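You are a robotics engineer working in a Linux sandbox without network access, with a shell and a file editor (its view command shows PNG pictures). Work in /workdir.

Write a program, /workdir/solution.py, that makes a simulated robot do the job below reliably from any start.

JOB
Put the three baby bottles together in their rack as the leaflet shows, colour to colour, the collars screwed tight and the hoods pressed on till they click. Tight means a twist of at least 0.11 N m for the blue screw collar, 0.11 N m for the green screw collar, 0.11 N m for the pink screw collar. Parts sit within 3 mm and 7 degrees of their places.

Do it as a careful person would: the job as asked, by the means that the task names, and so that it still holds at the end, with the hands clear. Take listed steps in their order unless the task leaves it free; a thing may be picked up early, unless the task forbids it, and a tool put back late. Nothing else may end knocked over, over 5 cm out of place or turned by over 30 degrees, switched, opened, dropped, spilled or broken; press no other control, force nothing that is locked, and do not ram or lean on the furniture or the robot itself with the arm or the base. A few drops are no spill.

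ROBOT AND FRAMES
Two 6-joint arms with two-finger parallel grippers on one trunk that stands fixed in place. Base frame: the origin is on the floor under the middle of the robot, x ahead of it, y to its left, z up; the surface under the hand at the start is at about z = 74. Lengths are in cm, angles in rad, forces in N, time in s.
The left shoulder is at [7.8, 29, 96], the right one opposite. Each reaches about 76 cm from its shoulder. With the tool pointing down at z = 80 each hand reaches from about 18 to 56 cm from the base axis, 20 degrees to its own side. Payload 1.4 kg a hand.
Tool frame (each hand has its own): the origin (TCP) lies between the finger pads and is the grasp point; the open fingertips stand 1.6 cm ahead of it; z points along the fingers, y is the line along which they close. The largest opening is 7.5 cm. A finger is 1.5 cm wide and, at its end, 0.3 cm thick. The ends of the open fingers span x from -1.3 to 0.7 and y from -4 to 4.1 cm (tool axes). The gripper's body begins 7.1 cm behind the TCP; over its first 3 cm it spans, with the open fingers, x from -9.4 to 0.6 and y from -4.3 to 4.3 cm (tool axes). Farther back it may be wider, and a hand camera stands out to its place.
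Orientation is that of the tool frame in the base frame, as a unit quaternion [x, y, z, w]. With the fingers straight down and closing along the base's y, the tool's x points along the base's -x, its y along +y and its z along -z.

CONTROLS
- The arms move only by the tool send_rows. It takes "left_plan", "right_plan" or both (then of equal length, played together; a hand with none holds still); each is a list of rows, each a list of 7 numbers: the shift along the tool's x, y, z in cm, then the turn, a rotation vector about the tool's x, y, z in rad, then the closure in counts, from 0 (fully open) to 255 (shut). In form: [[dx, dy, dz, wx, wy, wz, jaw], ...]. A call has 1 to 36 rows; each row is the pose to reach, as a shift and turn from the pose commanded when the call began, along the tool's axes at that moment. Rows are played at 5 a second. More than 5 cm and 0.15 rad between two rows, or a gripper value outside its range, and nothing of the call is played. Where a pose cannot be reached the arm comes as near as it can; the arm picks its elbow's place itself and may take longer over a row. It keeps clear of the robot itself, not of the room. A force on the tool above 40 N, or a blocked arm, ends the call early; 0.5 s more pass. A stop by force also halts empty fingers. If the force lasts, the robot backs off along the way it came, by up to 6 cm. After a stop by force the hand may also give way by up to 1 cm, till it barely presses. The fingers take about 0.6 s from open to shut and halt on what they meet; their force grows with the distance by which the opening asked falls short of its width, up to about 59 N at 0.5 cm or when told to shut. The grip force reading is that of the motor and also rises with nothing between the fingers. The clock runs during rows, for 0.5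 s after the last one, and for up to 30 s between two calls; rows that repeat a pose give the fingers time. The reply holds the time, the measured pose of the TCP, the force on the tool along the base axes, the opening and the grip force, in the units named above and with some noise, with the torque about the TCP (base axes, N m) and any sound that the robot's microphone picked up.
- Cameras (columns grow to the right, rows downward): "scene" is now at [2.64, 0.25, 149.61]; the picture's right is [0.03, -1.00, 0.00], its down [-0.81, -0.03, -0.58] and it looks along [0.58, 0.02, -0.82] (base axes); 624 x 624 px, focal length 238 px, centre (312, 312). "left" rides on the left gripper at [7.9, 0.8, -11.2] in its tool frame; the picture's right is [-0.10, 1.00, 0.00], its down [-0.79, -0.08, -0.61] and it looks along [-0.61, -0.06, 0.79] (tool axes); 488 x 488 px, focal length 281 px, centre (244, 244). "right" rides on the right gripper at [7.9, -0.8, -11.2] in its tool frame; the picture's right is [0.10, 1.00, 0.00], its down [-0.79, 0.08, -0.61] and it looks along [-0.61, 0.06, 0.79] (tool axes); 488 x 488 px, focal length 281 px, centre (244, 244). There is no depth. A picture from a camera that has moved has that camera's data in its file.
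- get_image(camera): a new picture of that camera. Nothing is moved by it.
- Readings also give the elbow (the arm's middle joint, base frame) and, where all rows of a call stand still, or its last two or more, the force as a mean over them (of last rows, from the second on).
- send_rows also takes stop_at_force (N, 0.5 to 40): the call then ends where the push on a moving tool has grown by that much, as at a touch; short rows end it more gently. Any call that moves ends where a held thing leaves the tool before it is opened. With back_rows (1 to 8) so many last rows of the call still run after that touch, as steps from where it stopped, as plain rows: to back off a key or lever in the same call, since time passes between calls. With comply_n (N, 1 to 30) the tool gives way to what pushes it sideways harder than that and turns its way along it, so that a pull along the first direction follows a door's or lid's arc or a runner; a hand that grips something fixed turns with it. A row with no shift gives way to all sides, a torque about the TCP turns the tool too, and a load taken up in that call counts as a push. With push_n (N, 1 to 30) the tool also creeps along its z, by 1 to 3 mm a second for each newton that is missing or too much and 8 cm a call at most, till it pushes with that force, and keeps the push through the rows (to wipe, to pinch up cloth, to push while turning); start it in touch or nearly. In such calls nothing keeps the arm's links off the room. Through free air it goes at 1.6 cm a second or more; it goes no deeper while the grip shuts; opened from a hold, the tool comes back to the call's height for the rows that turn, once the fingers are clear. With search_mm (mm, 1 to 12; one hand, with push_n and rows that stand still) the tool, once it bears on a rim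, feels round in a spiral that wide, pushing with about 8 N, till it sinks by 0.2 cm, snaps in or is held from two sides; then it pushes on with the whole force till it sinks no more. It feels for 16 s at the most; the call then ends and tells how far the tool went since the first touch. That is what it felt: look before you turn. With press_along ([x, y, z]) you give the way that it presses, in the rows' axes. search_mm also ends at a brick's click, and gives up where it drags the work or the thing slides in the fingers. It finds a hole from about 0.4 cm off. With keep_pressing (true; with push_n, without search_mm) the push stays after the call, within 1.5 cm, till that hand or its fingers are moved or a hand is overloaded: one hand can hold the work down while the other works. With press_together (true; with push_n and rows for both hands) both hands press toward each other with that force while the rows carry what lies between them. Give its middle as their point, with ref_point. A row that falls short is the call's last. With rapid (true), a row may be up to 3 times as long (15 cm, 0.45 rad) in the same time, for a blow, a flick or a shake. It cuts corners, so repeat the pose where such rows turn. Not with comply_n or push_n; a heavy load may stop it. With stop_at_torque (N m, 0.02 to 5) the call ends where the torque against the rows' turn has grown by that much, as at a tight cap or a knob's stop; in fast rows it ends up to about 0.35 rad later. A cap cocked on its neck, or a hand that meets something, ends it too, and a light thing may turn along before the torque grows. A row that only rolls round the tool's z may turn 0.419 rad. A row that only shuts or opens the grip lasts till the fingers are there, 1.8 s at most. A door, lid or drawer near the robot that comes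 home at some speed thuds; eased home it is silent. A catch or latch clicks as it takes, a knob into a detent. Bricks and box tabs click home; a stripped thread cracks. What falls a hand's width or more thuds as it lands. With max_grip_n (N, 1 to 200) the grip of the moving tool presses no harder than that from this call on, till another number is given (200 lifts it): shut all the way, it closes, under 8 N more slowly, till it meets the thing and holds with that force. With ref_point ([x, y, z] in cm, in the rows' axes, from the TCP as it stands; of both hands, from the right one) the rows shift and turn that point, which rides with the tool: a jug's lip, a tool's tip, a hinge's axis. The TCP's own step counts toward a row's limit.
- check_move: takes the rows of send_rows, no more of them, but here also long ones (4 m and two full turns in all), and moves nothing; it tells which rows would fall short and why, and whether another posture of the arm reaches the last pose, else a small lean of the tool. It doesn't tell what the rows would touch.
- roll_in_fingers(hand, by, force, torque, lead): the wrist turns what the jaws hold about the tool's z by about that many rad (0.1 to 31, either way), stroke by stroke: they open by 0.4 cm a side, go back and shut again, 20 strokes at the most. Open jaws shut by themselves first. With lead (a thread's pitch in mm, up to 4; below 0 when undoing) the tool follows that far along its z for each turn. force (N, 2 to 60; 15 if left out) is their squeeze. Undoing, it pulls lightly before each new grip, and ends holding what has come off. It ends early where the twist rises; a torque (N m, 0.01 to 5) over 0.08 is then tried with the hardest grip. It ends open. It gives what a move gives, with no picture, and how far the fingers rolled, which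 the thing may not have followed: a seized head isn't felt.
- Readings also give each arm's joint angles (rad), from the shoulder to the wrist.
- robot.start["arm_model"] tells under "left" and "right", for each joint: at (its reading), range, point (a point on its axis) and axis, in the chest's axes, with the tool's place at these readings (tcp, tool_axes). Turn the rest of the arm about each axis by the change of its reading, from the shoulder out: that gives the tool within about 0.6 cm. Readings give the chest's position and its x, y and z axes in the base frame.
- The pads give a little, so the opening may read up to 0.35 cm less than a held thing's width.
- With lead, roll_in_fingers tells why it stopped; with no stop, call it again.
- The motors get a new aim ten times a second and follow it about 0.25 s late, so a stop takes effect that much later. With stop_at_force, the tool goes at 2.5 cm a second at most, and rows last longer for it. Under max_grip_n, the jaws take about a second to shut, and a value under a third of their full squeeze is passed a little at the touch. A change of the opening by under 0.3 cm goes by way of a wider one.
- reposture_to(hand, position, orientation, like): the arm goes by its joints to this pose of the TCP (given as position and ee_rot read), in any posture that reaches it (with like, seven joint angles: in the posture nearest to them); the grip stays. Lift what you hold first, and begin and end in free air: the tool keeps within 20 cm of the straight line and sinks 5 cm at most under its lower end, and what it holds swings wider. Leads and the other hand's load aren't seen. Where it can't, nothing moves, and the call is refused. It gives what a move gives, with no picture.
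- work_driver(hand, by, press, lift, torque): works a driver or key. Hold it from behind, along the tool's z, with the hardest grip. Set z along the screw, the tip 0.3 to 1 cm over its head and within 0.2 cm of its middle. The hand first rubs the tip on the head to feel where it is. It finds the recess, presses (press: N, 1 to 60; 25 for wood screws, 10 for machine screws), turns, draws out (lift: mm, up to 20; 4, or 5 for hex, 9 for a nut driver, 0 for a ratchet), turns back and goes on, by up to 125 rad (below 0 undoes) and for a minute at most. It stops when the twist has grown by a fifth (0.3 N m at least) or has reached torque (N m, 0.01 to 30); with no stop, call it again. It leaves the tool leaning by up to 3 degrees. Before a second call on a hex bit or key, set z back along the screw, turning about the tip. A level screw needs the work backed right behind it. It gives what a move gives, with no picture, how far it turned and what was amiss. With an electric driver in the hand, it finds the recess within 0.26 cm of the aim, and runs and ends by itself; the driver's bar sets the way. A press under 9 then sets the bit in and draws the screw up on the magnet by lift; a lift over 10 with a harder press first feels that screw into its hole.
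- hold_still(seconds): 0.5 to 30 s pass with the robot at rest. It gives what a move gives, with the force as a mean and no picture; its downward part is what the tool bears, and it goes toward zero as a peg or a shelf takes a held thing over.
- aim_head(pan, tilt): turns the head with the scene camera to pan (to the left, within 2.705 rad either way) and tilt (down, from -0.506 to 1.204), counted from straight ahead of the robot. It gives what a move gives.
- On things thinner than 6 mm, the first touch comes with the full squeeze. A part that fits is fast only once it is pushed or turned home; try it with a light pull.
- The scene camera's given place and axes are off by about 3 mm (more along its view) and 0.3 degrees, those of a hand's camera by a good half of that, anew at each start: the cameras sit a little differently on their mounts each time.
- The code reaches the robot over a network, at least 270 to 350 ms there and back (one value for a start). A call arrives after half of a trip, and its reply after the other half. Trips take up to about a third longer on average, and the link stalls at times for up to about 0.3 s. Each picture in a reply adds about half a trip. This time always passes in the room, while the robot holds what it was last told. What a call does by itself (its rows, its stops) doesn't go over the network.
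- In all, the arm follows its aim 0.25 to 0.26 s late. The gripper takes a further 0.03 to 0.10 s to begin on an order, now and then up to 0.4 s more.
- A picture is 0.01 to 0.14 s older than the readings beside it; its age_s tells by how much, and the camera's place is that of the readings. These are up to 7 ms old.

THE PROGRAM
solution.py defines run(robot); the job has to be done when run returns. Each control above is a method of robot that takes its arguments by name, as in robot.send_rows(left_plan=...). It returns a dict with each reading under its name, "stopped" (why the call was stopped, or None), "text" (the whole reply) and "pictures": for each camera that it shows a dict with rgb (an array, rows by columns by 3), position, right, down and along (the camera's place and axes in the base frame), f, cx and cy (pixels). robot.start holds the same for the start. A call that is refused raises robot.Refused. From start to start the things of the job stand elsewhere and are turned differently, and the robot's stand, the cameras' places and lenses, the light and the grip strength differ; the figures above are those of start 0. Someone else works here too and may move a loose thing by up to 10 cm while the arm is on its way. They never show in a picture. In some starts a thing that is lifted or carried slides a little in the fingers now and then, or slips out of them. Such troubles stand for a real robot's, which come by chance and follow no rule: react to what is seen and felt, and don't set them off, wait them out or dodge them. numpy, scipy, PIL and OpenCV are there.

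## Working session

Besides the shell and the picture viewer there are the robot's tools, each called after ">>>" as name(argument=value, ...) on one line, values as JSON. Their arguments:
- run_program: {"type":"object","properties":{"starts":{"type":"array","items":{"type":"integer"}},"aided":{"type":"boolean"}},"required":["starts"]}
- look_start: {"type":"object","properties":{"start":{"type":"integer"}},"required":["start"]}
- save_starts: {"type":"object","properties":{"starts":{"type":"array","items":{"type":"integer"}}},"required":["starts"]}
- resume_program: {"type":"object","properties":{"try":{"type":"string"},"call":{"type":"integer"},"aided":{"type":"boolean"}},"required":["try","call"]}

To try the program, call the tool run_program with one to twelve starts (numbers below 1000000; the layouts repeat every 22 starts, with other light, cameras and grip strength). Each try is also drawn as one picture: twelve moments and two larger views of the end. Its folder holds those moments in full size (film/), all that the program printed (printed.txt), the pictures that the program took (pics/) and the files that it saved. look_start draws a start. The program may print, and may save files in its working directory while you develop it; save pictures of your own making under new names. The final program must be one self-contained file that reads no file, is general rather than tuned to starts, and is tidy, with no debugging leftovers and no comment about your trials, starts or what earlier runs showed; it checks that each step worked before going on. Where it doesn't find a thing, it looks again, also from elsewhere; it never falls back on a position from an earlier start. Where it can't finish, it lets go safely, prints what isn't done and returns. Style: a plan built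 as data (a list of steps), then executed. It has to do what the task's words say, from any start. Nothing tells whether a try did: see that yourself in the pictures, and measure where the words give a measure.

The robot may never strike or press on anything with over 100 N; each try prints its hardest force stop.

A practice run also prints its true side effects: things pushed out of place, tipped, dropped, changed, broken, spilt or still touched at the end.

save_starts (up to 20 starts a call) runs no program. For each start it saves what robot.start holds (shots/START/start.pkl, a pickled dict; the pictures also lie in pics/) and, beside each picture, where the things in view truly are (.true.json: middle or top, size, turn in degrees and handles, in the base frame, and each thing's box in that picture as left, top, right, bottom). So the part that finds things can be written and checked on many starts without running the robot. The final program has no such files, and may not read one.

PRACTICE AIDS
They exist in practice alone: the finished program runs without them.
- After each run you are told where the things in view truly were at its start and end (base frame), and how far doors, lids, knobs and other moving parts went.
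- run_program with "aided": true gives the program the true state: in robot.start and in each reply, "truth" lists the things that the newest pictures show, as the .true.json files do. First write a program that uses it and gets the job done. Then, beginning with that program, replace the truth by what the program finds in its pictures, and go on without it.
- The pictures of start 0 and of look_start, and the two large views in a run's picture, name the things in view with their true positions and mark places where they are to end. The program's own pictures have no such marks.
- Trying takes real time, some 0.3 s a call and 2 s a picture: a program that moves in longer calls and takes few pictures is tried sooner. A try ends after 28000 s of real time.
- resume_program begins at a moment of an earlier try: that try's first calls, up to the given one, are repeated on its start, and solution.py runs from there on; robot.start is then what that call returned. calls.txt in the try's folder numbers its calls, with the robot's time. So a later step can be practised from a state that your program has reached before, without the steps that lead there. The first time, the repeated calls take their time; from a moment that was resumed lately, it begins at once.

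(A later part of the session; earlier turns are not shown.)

```bash
cd /workdir && cat src/80_job.py src/90_run.py
```

```text
# ---------------------------------------------------------------------------
# The skills: finding, picking, putting, screwing and pressing, each with its check.
# ---------------------------------------------------------------------------

PARTS = Counter([(kind, colour if kind in ("bottle", "collar", "hood") else None)
                 for kind in ("collar", "hood", "insert", "bottle", "teat", "tube") for colour in COLOURS])

# What each part rests on, and how high above the foot of that.
SEATS = {"tube": ("bottle", 2.0), "insert": ("tube", 8.07), "teat": ("tube", 7.97), "collar": ("bottle", 9.3), "hood": ("collar", 1.95)}
THREAD_DEPTH = 0.65

# Rounds of pictures by either hand: a point (from the rack, toward the hand's own side), distance, lean and side.
ROUNDS = [
    [(-7, 10, 40, 0, 0), (-8, 42, 40, 0, 0), (20, 40, 40, 10, 0), (8, 22, 38, 20, 0), (0, 10, 42, 50, 25)],
    [(-14, 22, 30, -10, 0), (-10, 50, 30, 0, -30), (12, 48, 30, 20, -30), (22, 34, 30, 40, 30), (10, 8, 30, 35, 0)],
]
CLOSE_LOOKS = [(34, 5, 0), (30, 30, 35), (30, 30, -35)]

# Spreads of a pose (cm and rad) after what may have happened to it.
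SURVEYED = np.array([0.45, 0.45, 0.12, 0.07, 0.07, 0.07])
NUDGED = np.array([0.25, 0.25, 0.05, 0.04, 0.04, 0.05])
LET_GO = np.array([0.15, 0.15, 0.25, 0.04, 0.04, 0.01])
SEATED = np.array([0.05, 0.05, 0.01, 0.004, 0.004, 0.001])
PINCHED = np.array([0.2, 0.2, 0.2, 0.04, 0.07, 0.04])
SLID = np.array([0.5, 0.1, 0.5, 0.05, 0.2, 0.05])

CARRY_GRIP, SCREW_GRIP, SCREW_PRESS, TIGHT_TWIST = 20, 45, 16, 0.25
HOOD_PRESSES = (10, 17, 24, 31)


def change(a, b, height):
    """How far the point at this height on the axis lies apart in two poses, and how far the axes are turned."""
    return norm(pos(a @ shift(0, 0, height)) - pos(b @ shift(0, 0, height))), angle_between(a[:3, 2], b[:3, 2])


class Job:
    def __init__(self, robot):
        self.robot, self.world = robot, World(robot)
        self.stacks = {colour: {} for colour in COLOURS}
        self.last_seen = None

    # Finding.

    def survey(self):
        world = self.world
        for arm in world.arms:
            world.park(arm)
        for pan, tilt in ((0, 1.0), (0.25, 0.85), (-0.25, 0.85)):
            self.robot.aim_head(pan=pan, tilt=tilt)
            view = world.view()
            if world.furnish(view):
                return self.search([view])
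        raise Trouble("the rack is not to be seen")

    def missing(self):
        return PARTS - Counter((thing.kind, thing.colour) for thing in self.world.things)

    def search(self, views):
        """Look for the missing parts: first where one was last seen, then all over the table."""
        world, rack = self.world, pos(self.world.rack.local)
        tours = [[(arm, rack + [x, y * arm.side, 0], far, lean, turn * arm.side) for arm in world.arms for x, y, far, lean, turn in looks]
                 for looks in ROUNDS]
        if self.last_seen is not None:
            spot = self.last_seen * [1, 1, 0] + TABLE * UP
            tours.insert(0, [(min(world.arms, key=lambda arm: norm(spot - arm.base)), spot, *look) for look in CLOSE_LOOKS])
        self.last_seen = None
        for tour in tours:
            for arm, *look in tour:
                world.park(world.other(arm))
                fit = world.peer(arm, *look)
                views = views[-15:] + [fit.view] * (fit is not None)
            finder = Finder(views, world.furniture, world.things, world.spots(0.6))
            for (kind, colour), count in self.missing().items():
                for thing in finder.find(kind, colour, count, 0.36 if tour is tours[-1] else 0.42):
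                    world.add(thing, SURVEYED)
            if not self.missing():
                return

    def forget(self, thing, trouble):
        self.last_seen = thing.middle()
        if thing.holder:
            thing.holder.held = None
        self.world.things.remove(thing)
        raise Trouble(f"the {thing} {trouble}")

    def seek(self, thing, view, radius, least):
        """Move a thing to a clearly better match within radius, if there is one. Returns the score where it then lies."""
        steps = np.arange(-radius, radius + 0.1, 0.5)
        finder = Finder([view], self.world.furniture, [other for other in self.world.things if other is not thing and not other.holder],
                        thing.middle() + grid(steps, steps, [0]))
        for match in finder.find(thing.kind, thing.colour, 1, max(least, finder.score(thing, [view]) + 0.02)):
            apart, turned = change(thing.local, match.local, thing.shape.height / 2)
            if apart > 0.4 or turned > rad(10):
                thing.local = match.local
                self.world.estimate.reset(thing, thing.scatter(NUDGED))
            finder.known.remove(match)
        return finder.score(thing, [view])

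    def confirm(self, arm, thing):
        """Look at a loose part from close by: do it and its neighbours lie as expected?"""
        world = self.world
        before = {other: other.local for other in world.things if other.kind in SHAPES and not other.seated}
        world.loosen(thing, NUDGED)
        fit = world.look(arm, [thing])
        if self.seek(thing, fit.view, 2, 0.36) < 0.33 and self.seek(thing, fit.view, 13, 0.45) < 0.33:
            self.forget(thing, "is not where it was")
        for other in before:
            if other is not thing and fit.count[other] > 20 and fit.support[other] < 0.35:
                self.seek(other, fit.view, 13, 0.5)
        apart, turned = change(before[thing], thing.local, thing.shape.height / 2)
        return apart < 1 and turned < rad(10) and all(norm(pos(pose) - pos(other.local)) < 2 for other, pose in before.items())

    # Taking a part to its seat.

    def seat_of(self, kind, colour):
        if kind == "bottle":
            return shift(pos(self.world.rack.local @ shift(0, (1 - COLOURS.index(colour)) * RING_PITCH, PLATE.height)))
        under, height = SEATS[kind]
        under = self.stacks[colour][under]
        return shift(*under.point(under.shape.height)[:2], under.local[2, 3] + height)

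    def sits(self, thing, colour, above=0.0):
        """Whether a part stands on its seat, or at most so far above it."""
        miss = thing.middle() - pos(self.seat_of(thing.kind, colour)) - thing.shape.middle
        return norm(miss[:2]) < 0.3 + 0.15 * above and -0.5 < miss[2] < above + 0.35 and angle_between(thing.pose()[:3, 2], UP) < rad(7 + 2 * above)

    def planner(self, thing, colour):
        return Planner(self.world, thing, self.seat_of(thing.kind, colour), list(self.stacks[colour].values()))

    def part_for(self, kind, colour):
        """The part that goes to this seat; like parts are shared out so that their ways are easy."""
        def candidates():
            return [thing for thing in self.world.things if thing.kind == kind and thing.colour in (None, colour) and not thing.seated]

        if not candidates():
            self.search([])
        things = candidates()
        if not things:
            raise Trouble(f"no {kind} was found for the {colour} bottle")
        if len(things) == 1:
            return things[0]
        seats = [colour] + [other for other in COLOURS if other != colour and kind not in self.stacks[other] and SEATS[kind][0] in self.stacks[other]]
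        costs = [[min(self.planner(thing, seat).cheapest()[0], 15) for thing in things] for seat in seats[:len(things)]]
        return things[linear_sum_assignment(np.multiply(costs, [[1.1]] + [[1]] * (len(costs) - 1)))[1][0]]

    def seat(self, kind, colour):
        thing = self.part_for(kind, colour)
        for _ in range(14):
            leg = self.planner(thing, colour).first_leg()
            if not thing.holder:
                self.pick(thing, leg)
            elif not leg.final:
                self.set_down(thing, leg)
            elif self.set_in(thing, leg, colour):
                self.stacks[colour][kind] = thing
                return
        raise Trouble(f"the {thing} does not get to its seat")

    def spread_for(self, arm, tools, width, ignore):
        """An opening that leaves the fingers room both to the part and to its neighbours."""
        q = arm.solve(np.array(tools)[:, None])[0]
        return min(np.minimum(OPEN, opening(width) + np.array([0, 0.35, 0.7])),
                   key=lambda spread: hindrance(self.world, arm, q, spread, ignore)[0] + 2 * crowding((spread - width) / 2))

    def pick(self, thing, leg):
        world, arm = self.world, leg.arm

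        def goal(back=np.inf):
            tool = thing.pose() @ leg.grip
            way = approach(tool, apply(thing.pose(), thing.shape.rims))
            return shift(way * min(1, back / norm(way))) @ tool

        world.park(world.other(arm))
        world.travel(arm, goal(), self.spread_for(arm, [goal(0), goal(1.5), goal(3)], leg.width, [thing]))
        if not self.confirm(arm, thing):
            return
        arm.follow(arm.straight(goal(1.2)))
        before = thing.local
        world.loosen(thing, 0.4 * NUDGED)
        if world.look(arm, [thing]).support[thing] < 0.3 or change(before, thing.local, leg.grip[2, 3])[0] > 0.8:
            return arm.withdraw(pos(goal()) - pos(arm.tool()))
        arm.follow(arm.straight(goal(0), 0.5), free=False)
        arm.settle(goal(0), 0.15, 0.12, 2, free=False)
        arm.close(CARRY_GRIP)
        if not max(0.3, leg.width - 0.8) < arm.width < leg.width + 0.5:
            arm.open(opening(max(leg.width, arm.width)))
            arm.withdraw(pos(goal()) - pos(arm.tool()))
            raise Trouble(f"the fingers missed the {thing}")
        world.attach(arm, thing, PINCHED)
        arm.doubt = leg.doubt
        arm.withdraw(LIFT * UP)
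        self.check_hold(arm)

    def check_hold(self, arm, spread=0.3 * PINCHED):
        """See that the part is still between the fingers, and how it sits there; whether that is as it was."""
        thing, before = arm.held, arm.held.local
        for doubt in (spread, SLID, 2 * SLID):
            if arm.width < max(0.3, 0.45 * arm.gripped):
                self.forget(thing, "slipped out of the fingers")
            self.world.loosen(thing, doubt)
            fit = self.world.look(arm, [thing])
            if fit.support[thing] > 0.4:
                apart, turned = change(before, thing.local, thing.shape.height / 2)
                return apart < 0.4 and turned < rad(6)
            thing.local = before
        raise Trouble(f"the {thing} cannot be made out in the fingers")

    def release(self, arm, pose, spread):
        """Let go of a part that will come to rest at pose, and lift the hand clear of it."""
        thing = arm.held
        arm.open(self.spread_for(arm, [arm.tool()], arm.width + 0.1, [other for other in self.world.things if other.seated and
                                                                      norm((other.middle() - thing.middle())[:2]) < 2]))
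        self.world.detach(arm, pose, spread)
        arm.withdraw((apply(pose, thing.shape.rims)[:, 2].max() + 3.2 - arm.tool()[2, 3]) * UP)

    def set_down(self, thing, leg):
        world, arm = self.world, leg.arm
        world.travel(arm, shift(LIFT * UP) @ leg.target @ inv(thing.local))
        if self.check_hold(arm, 0.5 * SLID):
            arm.follow(arm.straight(shift(leg.fall * UP) @ leg.target @ inv(thing.local), 0.7), free=False)
            self.release(arm, leg.rest, NUDGED)

    def set_in(self, thing, leg, colour):
        """Lower a part into its seat and let go; whether it then sits there."""
        world, arm = self.world, leg.arm
        first, *others, last = STATIONS[thing.kind]

        def goal(back, height):
            return over_seat(self.seat_of(thing.kind, colour) @ leg.target @ inv(thing.local), back, height)

        world.travel(arm, goal(*first))
        if not self.check_hold(arm, 0.5 * SLID):
            return False
        for station in others:
            arm.follow(arm.straight(goal(*station), 1.5))
            self.check_hold(arm)
            arm.settle(goal(*station), 0.3, 0.4, 2, pos(thing.local))
        for attempt in range(4):
            arm.follow(arm.straight(goal(*last)))
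            for _ in range(2):
                self.check_hold(arm)
                before = thing.point(0)
                arm.settle(goal(*last), 0.07, 0.25, 3, pos(thing.local))
                if norm(thing.point(0) - before) < 0.15:
                    break
            arm.follow(arm.straight(goal(0, leg.fall), 0.4), free=False)
            self.check_hold(arm)
            if self.sits(thing, colour, leg.fall):
                break
        else:
            arm.withdraw(first[1] * UP)
            raise Trouble(f"the {thing} does not go into its seat")
        self.release(arm, self.seat_of(thing.kind, colour), LET_GO)
        if world.look(arm, [thing]).support[thing] < 0.3:
            self.forget(thing, "did not stay in its seat")
        if self.sits(thing, colour):
            self.fasten(thing, self.seat_of(thing.kind, colour)[2, 3])
        return thing.seated

    def fasten(self, thing, height):
        thing.local, thing.seated = shift(*thing.middle()[:2], height), True
        self.world.estimate.reset(thing, thing.scatter(SEATED))

    # Working on a seated part.

    def stance_at(self, colour, kind, grips, width, spans):
        """The easiest of these grips on a seated part, with an arm and a run of spins that turns clockwise."""
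        world, stack, choices = self.world, self.stacks[colour], []
        for arm in world.arms:
            for grip in grips:
                q, costs = effort(arm, shift(pos(stack[kind].local) + np.outer([0, 5], UP))[:, None] @ rot(2, SPINS) @ grip)
                costs += hindrance(world, arm, q, width, list(stack.values()))
                for span in spans:
                    runs = np.arange(len(SPINS))[:, None] - np.arange(span)
                    worth = costs[runs].max(1) + costs[runs].mean(1) + 100 / span
                    choices.append((worth.min(), arm, grip, runs[worth.argmin()] * SPINS[1]))
        cost, arm, grip, spins = min(choices, key=lambda choice: choice[0])
        if np.isinf(cost):
            raise Trouble(f"no hand gets at the {colour} {kind}")
        world.park(world.other(arm))
        return arm, grip, spins

    def screw(self, kind, colour):
        """Turn the collar stroke by stroke, pressing so that the bottle stays put, till it is down and twice resists."""
        world, collar, spread = self.world, self.stacks[colour][kind], 6.8
        arm, grip, spins = self.stance_at(colour, kind, pinch_pose(1.45, 0.7, rad(np.arange(0, 49, 8))), spread, (10, 13, 16, 19, 22))

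        def goal(spin, height=0):
            return shift(pos(collar.local) + height * UP) @ rot(2, spin) @ grip

        world.travel(arm, goal(spins[0], 5), spread)
        world.look(arm)
        arm.follow(arm.straight(goal(spins[0])))
        firm, home = 0, self.seat_of(kind, colour)[2, 3] - THREAD_DEPTH
        for _ in range(int(2 * np.pi * 4.5 / (spins[0] - spins[-1]))):
            world.loosen(collar, [0.05, 0.05, 0.1, 0.005, 0.005, 0])
            world.look(arm, [collar])
            if firm >= 2 and collar.local[2, 3] < home + 0.25:
                self.fasten(collar, home)
                return arm.withdraw(7 * UP)
            arm.settle(goal(spins[0]), 0.15, 0.25, 2)
            arm.close(SCREW_GRIP)
            if abs(arm.width - 2 * collar.shape.radius) > 0.6:
                raise Trouble(f"the fingers missed the {collar}")
            path = arm.solve(goal(spins))[0]
            load = arm.load(path, -SCREW_PRESS * UP)
            arm.send(arm.q + np.outer([0.25, 0.5, 0.75, 1], load[0]))
            arm.follow(path, load, free=False)
            firm = firm + 1 if arm.torque[2] > TIGHT_TWIST else 0
            arm.send(arm.q + np.outer([0.6, 0.3, 0], load[-1]))
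            arm.open(spread)
            arm.follow(arm.solve(goal(spins[::-1]))[0])
        raise Trouble(f"the {collar} does not come tight")

    def press(self, kind, colour):
        """Push on the top of the hood with shut fingertips, harder and harder, till it clicks."""
        world, hood = self.world, self.stacks[colour][kind]
        grips = pinch_pose(hood.shape.height, 1.6, rad(np.arange(0, 49, 8))) @ shift(-0.5, 0, 0)
        arm, grip, (spin,) = self.stance_at(colour, kind, grips, 0, (1,))

        def goal(height):
            return shift(pos(hood.local) + height * UP) @ rot(2, spin) @ grip

        world.travel(arm, goal(3), 0)
        world.look(arm)
        arm.follow(arm.straight(goal(0.6)))
        world.look(arm)
        arm.settle(goal(0.6), 0.15, 0.25, 2)
        arm.clicked = False
        arm.follow(arm.straight(goal(0), 0.4), free=False)
        q, last = arm.solve(goal(-0.2))[0], 0
        for force in HOOD_PRESSES:
            if not arm.clicked:
                arm.follow([q] * 4, np.outer(np.linspace(last, force, 5)[1:], arm.load(q, -UP)), free=False)
                last = force
        arm.withdraw(3 * UP)
        world.loosen(hood, LET_GO)
        world.look(arm, [hood])
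        if not arm.clicked or not self.sits(hood, colour):
            raise Trouble(f"the {hood} does not click home")

    def free_hands(self):
        """After trouble: set down what is still held, open the fingers and lift the hands off the work."""
        for arm in self.world.arms:
            if arm.held:
                arm.close(CARRY_GRIP)
                for _ in range(3):
                    if arm.held:
                        self.check_hold(arm, SLID)
                        self.set_down(arm.held, Planner(self.world, arm.held, arm.held.pose(), []).aside())
            elif arm.tool()[2, 3] < TABLE + 20:
                if arm.jaw == 255:
                    arm.open(opening(arm.width))
                arm.withdraw(5 * UP)

    def finish(self):
        for arm in self.world.arms:
            self.world.park(arm)
# ---------------------------------------------------------------------------
# The plan, in the leaflet's order, and its execution.
# ---------------------------------------------------------------------------

Step = namedtuple("Step", "skill kind colour")
LAYERS = [("seat", "bottle"), ("seat", "tube"), ("seat", "insert"), ("seat", "teat"),
          ("seat", "collar"), ("screw", "collar"), ("seat", "hood"), ("press", "hood")]
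PLAN = [Step(skill, kind, colour) for skill, kind in LAYERS for colour in COLOURS]
ATTEMPTS = 6


def attempt(job, skill, *arguments):
    """Carry out one skill; returns what went wrong, or None."""
    try:
        getattr(job, skill)(*arguments)
    except (Trouble, job.robot.Refused) as trouble:
        return trouble


def execute(job, plan):
    """Work through the plan; a step that fails twice is put off till the end of its layer. Returns the steps not done."""
    waiting, failures, undone = list(plan), Counter(), []
    while waiting:
        step = waiting.pop(0)
        if any(other.colour == step.colour for other in undone):
            undone.append(step)
        elif trouble := attempt(job, *step):
            print(f"{step.skill} {step.kind} ({step.colour}): {trouble}")
            failures[step] += 1
            if attempt(job, "free_hands"):
                attempt(job, "free_hands")
            if failures[step] == ATTEMPTS:
                undone.append(step)
            else:
                waiting.insert(0 if failures[step] % 2 else sum(other[:2] == step[:2] for other in waiting), step)
    return undone


def run(robot):
    job = Job(robot)
    trouble = attempt(job, "survey")
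    if trouble:
        print(f"survey: {trouble}")
    undone = execute(job, PLAN) if job.world.furniture else PLAN
    attempt(job, "finish")
    for step in undone:
        print(f"not done: {step.skill} {step.kind} ({step.colour})")
```

```bash
cd /workdir && cat devhook.py dev.py tmp/depth.py tmp/seg.sh; cat build.py
```

```text
# ---- development hook ----
import pickle, os, time as _time, traceback, zlib
np.set_printoptions(precision=2, suppress=True, linewidth=200)
import sys as _sys, types as _types
_S = _types.ModuleType('S'); _sys.modules['S'] = _S
for _n, _v in list(globals().items()):
    if isinstance(_v, type) and _v.__module__ == __name__:
        _v.__module__ = 'S'; setattr(_S, _n, _v)
LOG = open('log.txt', 'a', buffering=1)
def log(*a): print(*a, file=LOG)
class Rec:
    def __init__(s, r, n=0): s.r = r; s.start = r.start; s.Refused = r.Refused; s.n = n; s.t = 0; s.truth = None; s.f = open('calls.pkl', 'ab')
    def __getattr__(s, k):
        def call(**a):
            try: r = getattr(s.r, k)(**a)
            except s.Refused as e: log(f'  #{s.n} !! REFUSED', k, e); raise
            s.n += 1; s.t = r.get('time', s.t)
            if r.get('truth') and k == 'get_image': s.truth = r['truth']
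            extra = [l for l in r['text'].split('\n') if not l.startswith(('left_', 'right_', 'time', 'chest', 'head', 'left joints', 'right joints', 'taken'))]
            if extra or r.get('stopped'): log(f'  #{s.n} t={s.t} !!', r.get('stopped') or '', *extra)
            s.last = r
            return r
        return call
def _shared(): return dict(SHAPES, RING=RING, POST=POST, PLATE=PLATE, BOARD=BOARD, LEAFLET=LEAFLET)
def snapshot(obj, name):
    ids = {id(v): k for k, v in _shared().items()}
    class P(pickle.Pickler):
        def persistent_id(s, o): return 'robot' if isinstance(o, Rec) else ids.get(id(o))
    with open(name, 'wb') as f: P(f).dump(obj)
def restore(name, robot=None):
    class U(pickle.Unpickler):
        def persistent_load(s, k): return robot if k == 'robot' else _shared()[k]
    return U(open(name, 'rb')).load()
def overlay(fit, rgb, sc=2):
    v = fit.view; im = cv2.resize(np.ascontiguousarray(rgb[..., ::-1]), None, fx=sc, fy=sc, interpolation=cv2.INTER_CUBIC)
    for t in fit.things:
        P = fit.edges(t)[0]
        if len(P):
            col = (0, 0, 255) if fit.support.get(t, 0) < .5 else (0, 255, 255)
            for a, b in (v.project(P) + .5) * sc:
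                if 0 <= a < im.shape[1] - 1 and 0 <= b < im.shape[0] - 1: im[int(b):int(b) + 2, int(a):int(a) + 2] = col
    return im
_follow = Arm.follow
def follow(s, path, load=0.0, *a, **k):
    q0, sag = s.q, s.extra_lead.copy(); _follow(s, path, load, *a, **k)
    pickle.dump(dict(n=s.robot.n, arm=s.name, q0=q0, path=np.array(path), cmd=s.command, q=s.q, sag=sag, heading=s.heading, load=load, F=s.force, T=s.torque, held=str(s.held)), s.robot.f); s.robot.f.flush()
    d = difference(s.tool(path[-1]), s.tool())
    log(f'  #{s.robot.n} t={s.robot.t} {s.name[0]} {len(path)}r at', pos(s.tool()), 'miss', d[:3], 'dq', np.round((s.q - path[-1]) * 1e3).astype(int), 'F', s.force, 'T', s.torque, 'w', s.width)
Arm.follow = follow
_view = World.view
PIC = [None]
def view(s, arm=None):
    os.makedirs('snap', exist_ok=True); rob = s.robot
    v = _view(s, arm); p = PIC[0] = rob.last['pictures'][arm.name if arm else 'scene']
    snapshot((s, arm, dict(p, rgb=cv2.imencode('.png', p['rgb'])[1]), rob.truth), f'snap/{rob.n:04d}.pkl')
    return v
World.view = view
_commit = Fit.commit
def tilt_of(T): return np.degrees(angle_between(T[:3, 2], UP))
def commit(s):
    _commit(s); w = s.view; rob = ROBOT[0]
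    cv2.imwrite(f'snap/{rob.n:04d}.jpg', overlay(s, PIC[0]['rgb']))
    msg = ''
    if w.arm:
        d = w.arm.error_map(w.q) @ s.total[s.estimate.blocks[w.arm]]; msg = f'{w.arm.name[0]} dp {d[:3]} dw {np.degrees(d[3:]).round(1)}'
    moved = [f'{t}:{s.total[s.estimate.blocks[t]][:3]}/{np.degrees(norm(s.total[s.estimate.blocks[t]][3:])):.0f}d s{s.support[t]:.2f}n{s.count[t]}' for t in sorted(s.things, key=lambda t: t is not FOCUS[0]) if t is FOCUS[0] or norm(s.total[s.estimate.blocks[t]][:3]) > .3]
    log(f'  #{rob.n} LOOK q={s.quality():.2f} n={sum(s.count.values())}', msg, *moved[:3], truth_note(FOCUS[0]))
Fit.commit = commit
ROBOT = [None]; FOCUS = [None]
def kind_of(n): return 'hood' if 'hood' in n else n.split()[-1]
def truth_note(thing):
    if thing is None: return ''
    c = [t for t in ROBOT[0].truth or [] if kind_of(t['name']) == thing.kind and norm(thing.middle() - t['centre']) < 4]
    return ' '.join(f"ERR {thing.middle() - t['centre']} t{tilt_of(thing.pose()):.0f}/{t['tilt']}" for t in c)
def wrap(cls, name, before=None, after=None):
    f = getattr(cls, name)
    def g(*a, **k):
        if before: before(*a)
        r = f(*a, **k)
        if after: after(r, *a)
        return r
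    setattr(cls, name, g)
def say(leg): return f"{leg.arm.name} lean {np.degrees(np.arctan2(-leg.grip[2,0],-leg.grip[2,2])):.0f} w{leg.width:.2f} d{leg.doubt:g} final {leg.final} fall {leg.fall:.2f} rest {pos(leg.rest)} t{tilt_of(leg.rest):.0f}"
def focus(j, t, leg, *a, what=''): FOCUS[0] = t; log(what, t, t.middle(), f't{tilt_of(t.pose()):.0f}', say(leg))
for _n in ('pick', 'set_down', 'set_in'): wrap(Job, _n, lambda *a, _n=_n: focus(*a, what=_n.upper()))
for _n in ('screw', 'press'): wrap(Job, _n, lambda j, k, c: FOCUS.__setitem__(0, j.stacks[c][k]))
wrap(Planner, 'cheapest', after=lambda r, p: r[0] > 7 and log(f'   plan {p.thing} cost {r[0]:.1f} legs {len(r[1])} sites {len(p.sites)}'))
wrap(Job, 'seek', after=lambda r, j, t, v, rad_, least: log(f'   seek {t} r{rad_} -> {r:.2f}', t.middle(), f't{tilt_of(t.pose()):.0f}'))
wrap(Job, 'sits', after=lambda r, j, t, c, *a: log('   sits', r, t, t.middle() - pos(j.seat_of(t.kind, c)) - t.shape.middle, f't{tilt_of(t.pose()):.1f}', *a))
wrap(Job, 'stance_at', after=lambda r, *a: log('   stance', r[0].name, f'lean {np.degrees(np.arccos(-r[1][2,2])):.0f}', np.degrees(r[2][[0, -1]])))
wrap(Arm, 'close', after=lambda r, a, f: log(f'  #{a.robot.n} closed', a.width, a.robot.last[a.name + '_grasp_force']))
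wrap(Job, 'search', after=lambda r, j, v: log('FOUND', *[f'{t}{t.middle()[:2].round().astype(int)}t{tilt_of(t.pose()):.0f}' for t in j.world.things if t.kind in SHAPES and not t.seated], 'MISSING', dict(j.missing())))
_attempt = attempt
def attempt(job, skill, *a):
    n = job.robot.n; log('STEP', skill, *a, f'#{n} t={job.robot.t} cpu={_time.process_time():.0f}')
    snapshot((job, (skill, *a)), f'step{n:04d}.pkl')
    r = _attempt(job, skill, *a)
    if r: log('TROUBLE', skill, *a, r); log(''.join(traceback.format_tb(r.__traceback__)[1:]).count('\n') and ' < '.join(f'{f.name}:{f.lineno}' for f in traceback.extract_tb(r.__traceback__) if f.name != 'g'))
    return r
_run = run
def run(robot):
    ROBOT[0] = Rec(robot); _run(ROBOT[0]); log('END', f't={ROBOT[0].t} cpu={_time.process_time():.0f}')
def resume(robot, run_, n, until=None):
    rob = ROBOT[0] = Rec(robot, n); job, step = restore(f'/workdir/runs/{run_}/step{n:04d}.pkl', rob)
    if until is False: return job
    plan = [s for s in PLAN[PLAN.index(step) // 3 * 3:until] if s.skill != 'seat' and PLAN.index(s) >= PLAN.index(step) or s.skill == 'seat' and s.kind not in job.stacks[s.colour]]
    log('UNDONE', execute(job, plan)); attempt(job, 'finish')
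"""offline helpers"""
import sys; sys.path.insert(0,'/workdir')
import S, pickle, glob, os
from S import *
np.set_printoptions(precision=2, suppress=True, linewidth=200)
def _shared(): return dict(SHAPES, RING=RING, POST=POST, PLATE=PLATE, BOARD=BOARD, LEAFLET=LEAFLET)
def restore(name, robot=None):
    class U(pickle.Unpickler):
        def persistent_load(s, k): return robot if k == 'robot' else _shared()[k]
    return U(open(name, 'rb')).load()
def load(name):
    """world, view (as before the fit), truth"""
    w, arm, p, truth = restore(name)
    p = dict(p, rgb=cv2.imdecode(p['rgb'], 1)); v = View(p, arm.mount if arm else w.head, arm); v.rgb = p['rgb']
    return w, v, truth
def calls(run):
    out = []
    with open(f'/workdir/runs/{run}/calls.pkl', 'rb') as f:
        while True:
            try: out.append(pickle.load(f))
            except EOFError: return out
def side_view(v, pose, r=3.4, z0=-.5, z1=11.5, k=60):
    """picture resampled on the plane through the thing's axis, facing the camera"""
    eye = apply(inv(pose), v.eye[None])[0]; b = np.arctan2(eye[1], eye[0])
    Z, R = np.meshgrid(np.arange(z1, z0, -1 / k), np.arange(-r, r, 1 / k), indexing='ij')
    d = np.hypot(*eye[:2]); c = abs(R) / d
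    a = b + np.sign(R) * np.arccos(c)
    P = np.stack([abs(R) * np.cos(a), abs(R) * np.sin(a), Z], -1)
    px = v.project(apply(pose, P.reshape(-1, 3))).reshape(R.shape + (2,)).astype('f4')
    im = cv2.remap(v.rgb[..., ::-1].copy(), px, None, cv2.INTER_CUBIC)
    for z in range(int(np.ceil(z0)), int(z1) + 1):
        y = int((z1 - z) * k); cv2.line(im, (0, y), (12, y), (0, 255, 255)); cv2.putText(im, str(z), (12, y + 4), 0, .4, (0, 255, 255))
    for x in range(-int(r), int(r) + 1):
        X = int((x + r) * k); cv2.line(im, (X, 0), (X, 12), (0, 255, 255))
    return im
def kind_of(n): return 'hood' if 'hood' in n else n.split()[-1]
def true_pose(t):
    T = rot(2, rad(t['yaw'])) @ rot(0, rad(t['tilt'])) if t['tilt'] else np.eye(4)
    return shift(t['centre']) @ T @ shift(0, 0, -t['size'][2] / 2)
def survey_dir(s): return glob.glob(f'/workdir/runs/02[23]_start{s}')[0]
def truth_of(s):
    out = []
    for t in pickle.load(open(survey_dir(s) + '/truth.pkl', 'rb')):
        k = kind_of(t['name'])
        if k in SHAPES and not any(kind_of(o['name']) == k and norm(np.array(o['centre']) - t['centre']) < 1.5 for o in out): out.append(t)
    return out
from dev import *
import re, S
from collections import defaultdict
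def near(truth, thing):
    c=[t for t in truth if kind_of(t['name'])==thing.kind and norm(thing.middle()-t['centre'])<2.5]
    return c[0] if c else None
def cases(runs):
    for run in runs:
        L=open(f'runs/{run}/log.txt').read().split('\n'); on=False
        for i,l in enumerate(L):
            if l.startswith('SET_IN'): on=True; got=[]
            elif l.startswith(('PICK','STEP','SET_DOWN')): on=False
            elif on and 'LOOK' in l:
                m=re.search(r'ERR .*\] t(\d+)/(\d+)',l)
                if m and int(m[1])<=3 and int(m[2])<=3: got.append(int(l.split()[0][1:]))
            elif on and 'sits' in l:
                on=False
                for n in got[-3:-1]: yield run,n
def evaluate(runs,kinds=None,show=False):
    R=defaultdict(list)
    for run,n in cases(runs):
        w,v,truth=load(f'runs/{run}/snap/{n:04d}.pkl'); h=v.arm.held
        if h is None or (kinds and h.kind not in kinds): continue
        w.loosen(h,[0.5,0.1,0.5,0.005,0.005,0.005]); w.estimate.loosen(v.arm,np.r_[np.zeros(21),[.3]*3,[.005]*3])
        kind={'hood':'bottle'}.get(h.kind,SEATS.get(h.kind,(None,))[0])
        u=min([t for t in w.things if t.kind==kind and t.seated],key=lambda t:norm((t.middle()-h.middle())[:2])) if kind else None
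        if u: w.loosen(u,[.2,.2,0,0,0,0])
        fit=Fit(v,w.things,w.estimate); fit.refine((3,3)); fit.trace(); fit.refine((2,2,2),least=.3)
        th,tu=near(truth,h),u and near(truth,u)
        if not th or (u and not tu): continue
        eh=h.middle()-th['centre']; eu=(u.middle()-tu['centre'])*[1,1,0] if u else eh*[1,1,0]
        ray=unit(h.middle()-v.eye); fw=unit(ray*[1,1,0]); B=np.array([fw,np.cross(UP,fw),UP])
        R[h.kind,run].append(np.r_[B@(eh-eu),fit.support[h]])
        if show: print(run,n,h.kind,R[h.kind,run][-1],f'view{np.degrees(angle_between(-ray,UP)):.0f}')
    for k in sorted(R): print(k,len(R[k]),'mean',np.mean(R[k],0),'sd',np.std(R[k],0))
    A=np.vstack([np.array(r) for k,r in R.items() if k[0]!='bottle']); print('rms',np.sqrt((A**2).mean(0)))
if __name__=='__main__': evaluate(['025_start0','025_start4','025_start8'],sys.argv[1:] or None)
#!/bin/bash
# seg.sh run from to : compact log between call numbers
awk -v a=$2 -v b=$3 '{ if (match($0,/#[0-9]+/)) n=substr($0,RSTART+1,RLENGTH-1)+0; if (n>=a && n<=b) print }' runs/$1/log.txt | sed -E 's/ F \[[^]]*\] T \[[^]]*\]//; s/ dw \[[^]]*\]//; s/ t=[0-9.]+//; s/  +/ /g; s/\[ /[/g; s/ \]/]/g' | cut -c1-${4:-200}
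import glob,sys,os
src='\n\n'.join(open(f).read().strip()+'\n' for f in sorted(glob.glob('/workdir/'+os.environ.get('SRC','src')+'/[0-9]*.py')))
if 'SRC' not in os.environ: open('/workdir/S.py','w').write(src)
if len(sys.argv)>1:
    if sys.argv[1]=='final': open('/workdir/solution.py','w').write(src)
    else: open('/workdir/solution.py','w').write(src+'\n\n'+open('/workdir/devhook.py').read()+'\n\n'+open(sys.argv[1]).read())
```

```bash
cd /workdir; ls runs tmp | head -200; grep -l search_mm tmp/*.py runs/*/solution.py 2>/dev/null
```

```text
runs:
002_start1
004_start1
005_start0
005_start10
005_start2
005_start4
006_start41
007_start0
008_start0
008_start2
008_start4
009_start0
010_start0
011_start0
012_start0
013_start0
014_start0
015_start0
016_start0
017_start0
018_start0
019_start0
020_start0
021_start0
021_start7
022_start0
022_start1
022_start10
022_start2
022_start3
022_start4
022_start5
022_start6
022_start7
022_start8
022_start9
023_start11
023_start12
023_start13
023_start14
023_start15
023_start16
023_start17
023_start18
023_start19
023_start20
023_start21
024_start0
025_start0
025_start4
025_start8
026_start0
027_start0
027_start4

tmp:
a.png
a.txt
a1.py
a2.py
b.png
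b.txt
b2.py
c2.py
col.pkl
col.py
creep.py
crops.py
depth.py
det.py
detall.sh
e.py
e1.py
e2.py
e3.py
e_creep.py
e_fric.py
f1.py
fr.py
fr2.py
g.py
g2.py
h.py
ins.py
jm.py
k.py
k2.py
k3.py
lf.py
m.png
m0.png
m1.png
m2.png
m3.png
mask.py
mask_left.png
mask_right.png
none.py
pl.py
plall.sh
plot.py
r0.pkl
r1.pkl
rel.py
scenes2.pkl
seed.py
seed2.py
seg.sh
w2.py
why.py
x1.py
x2.py
```

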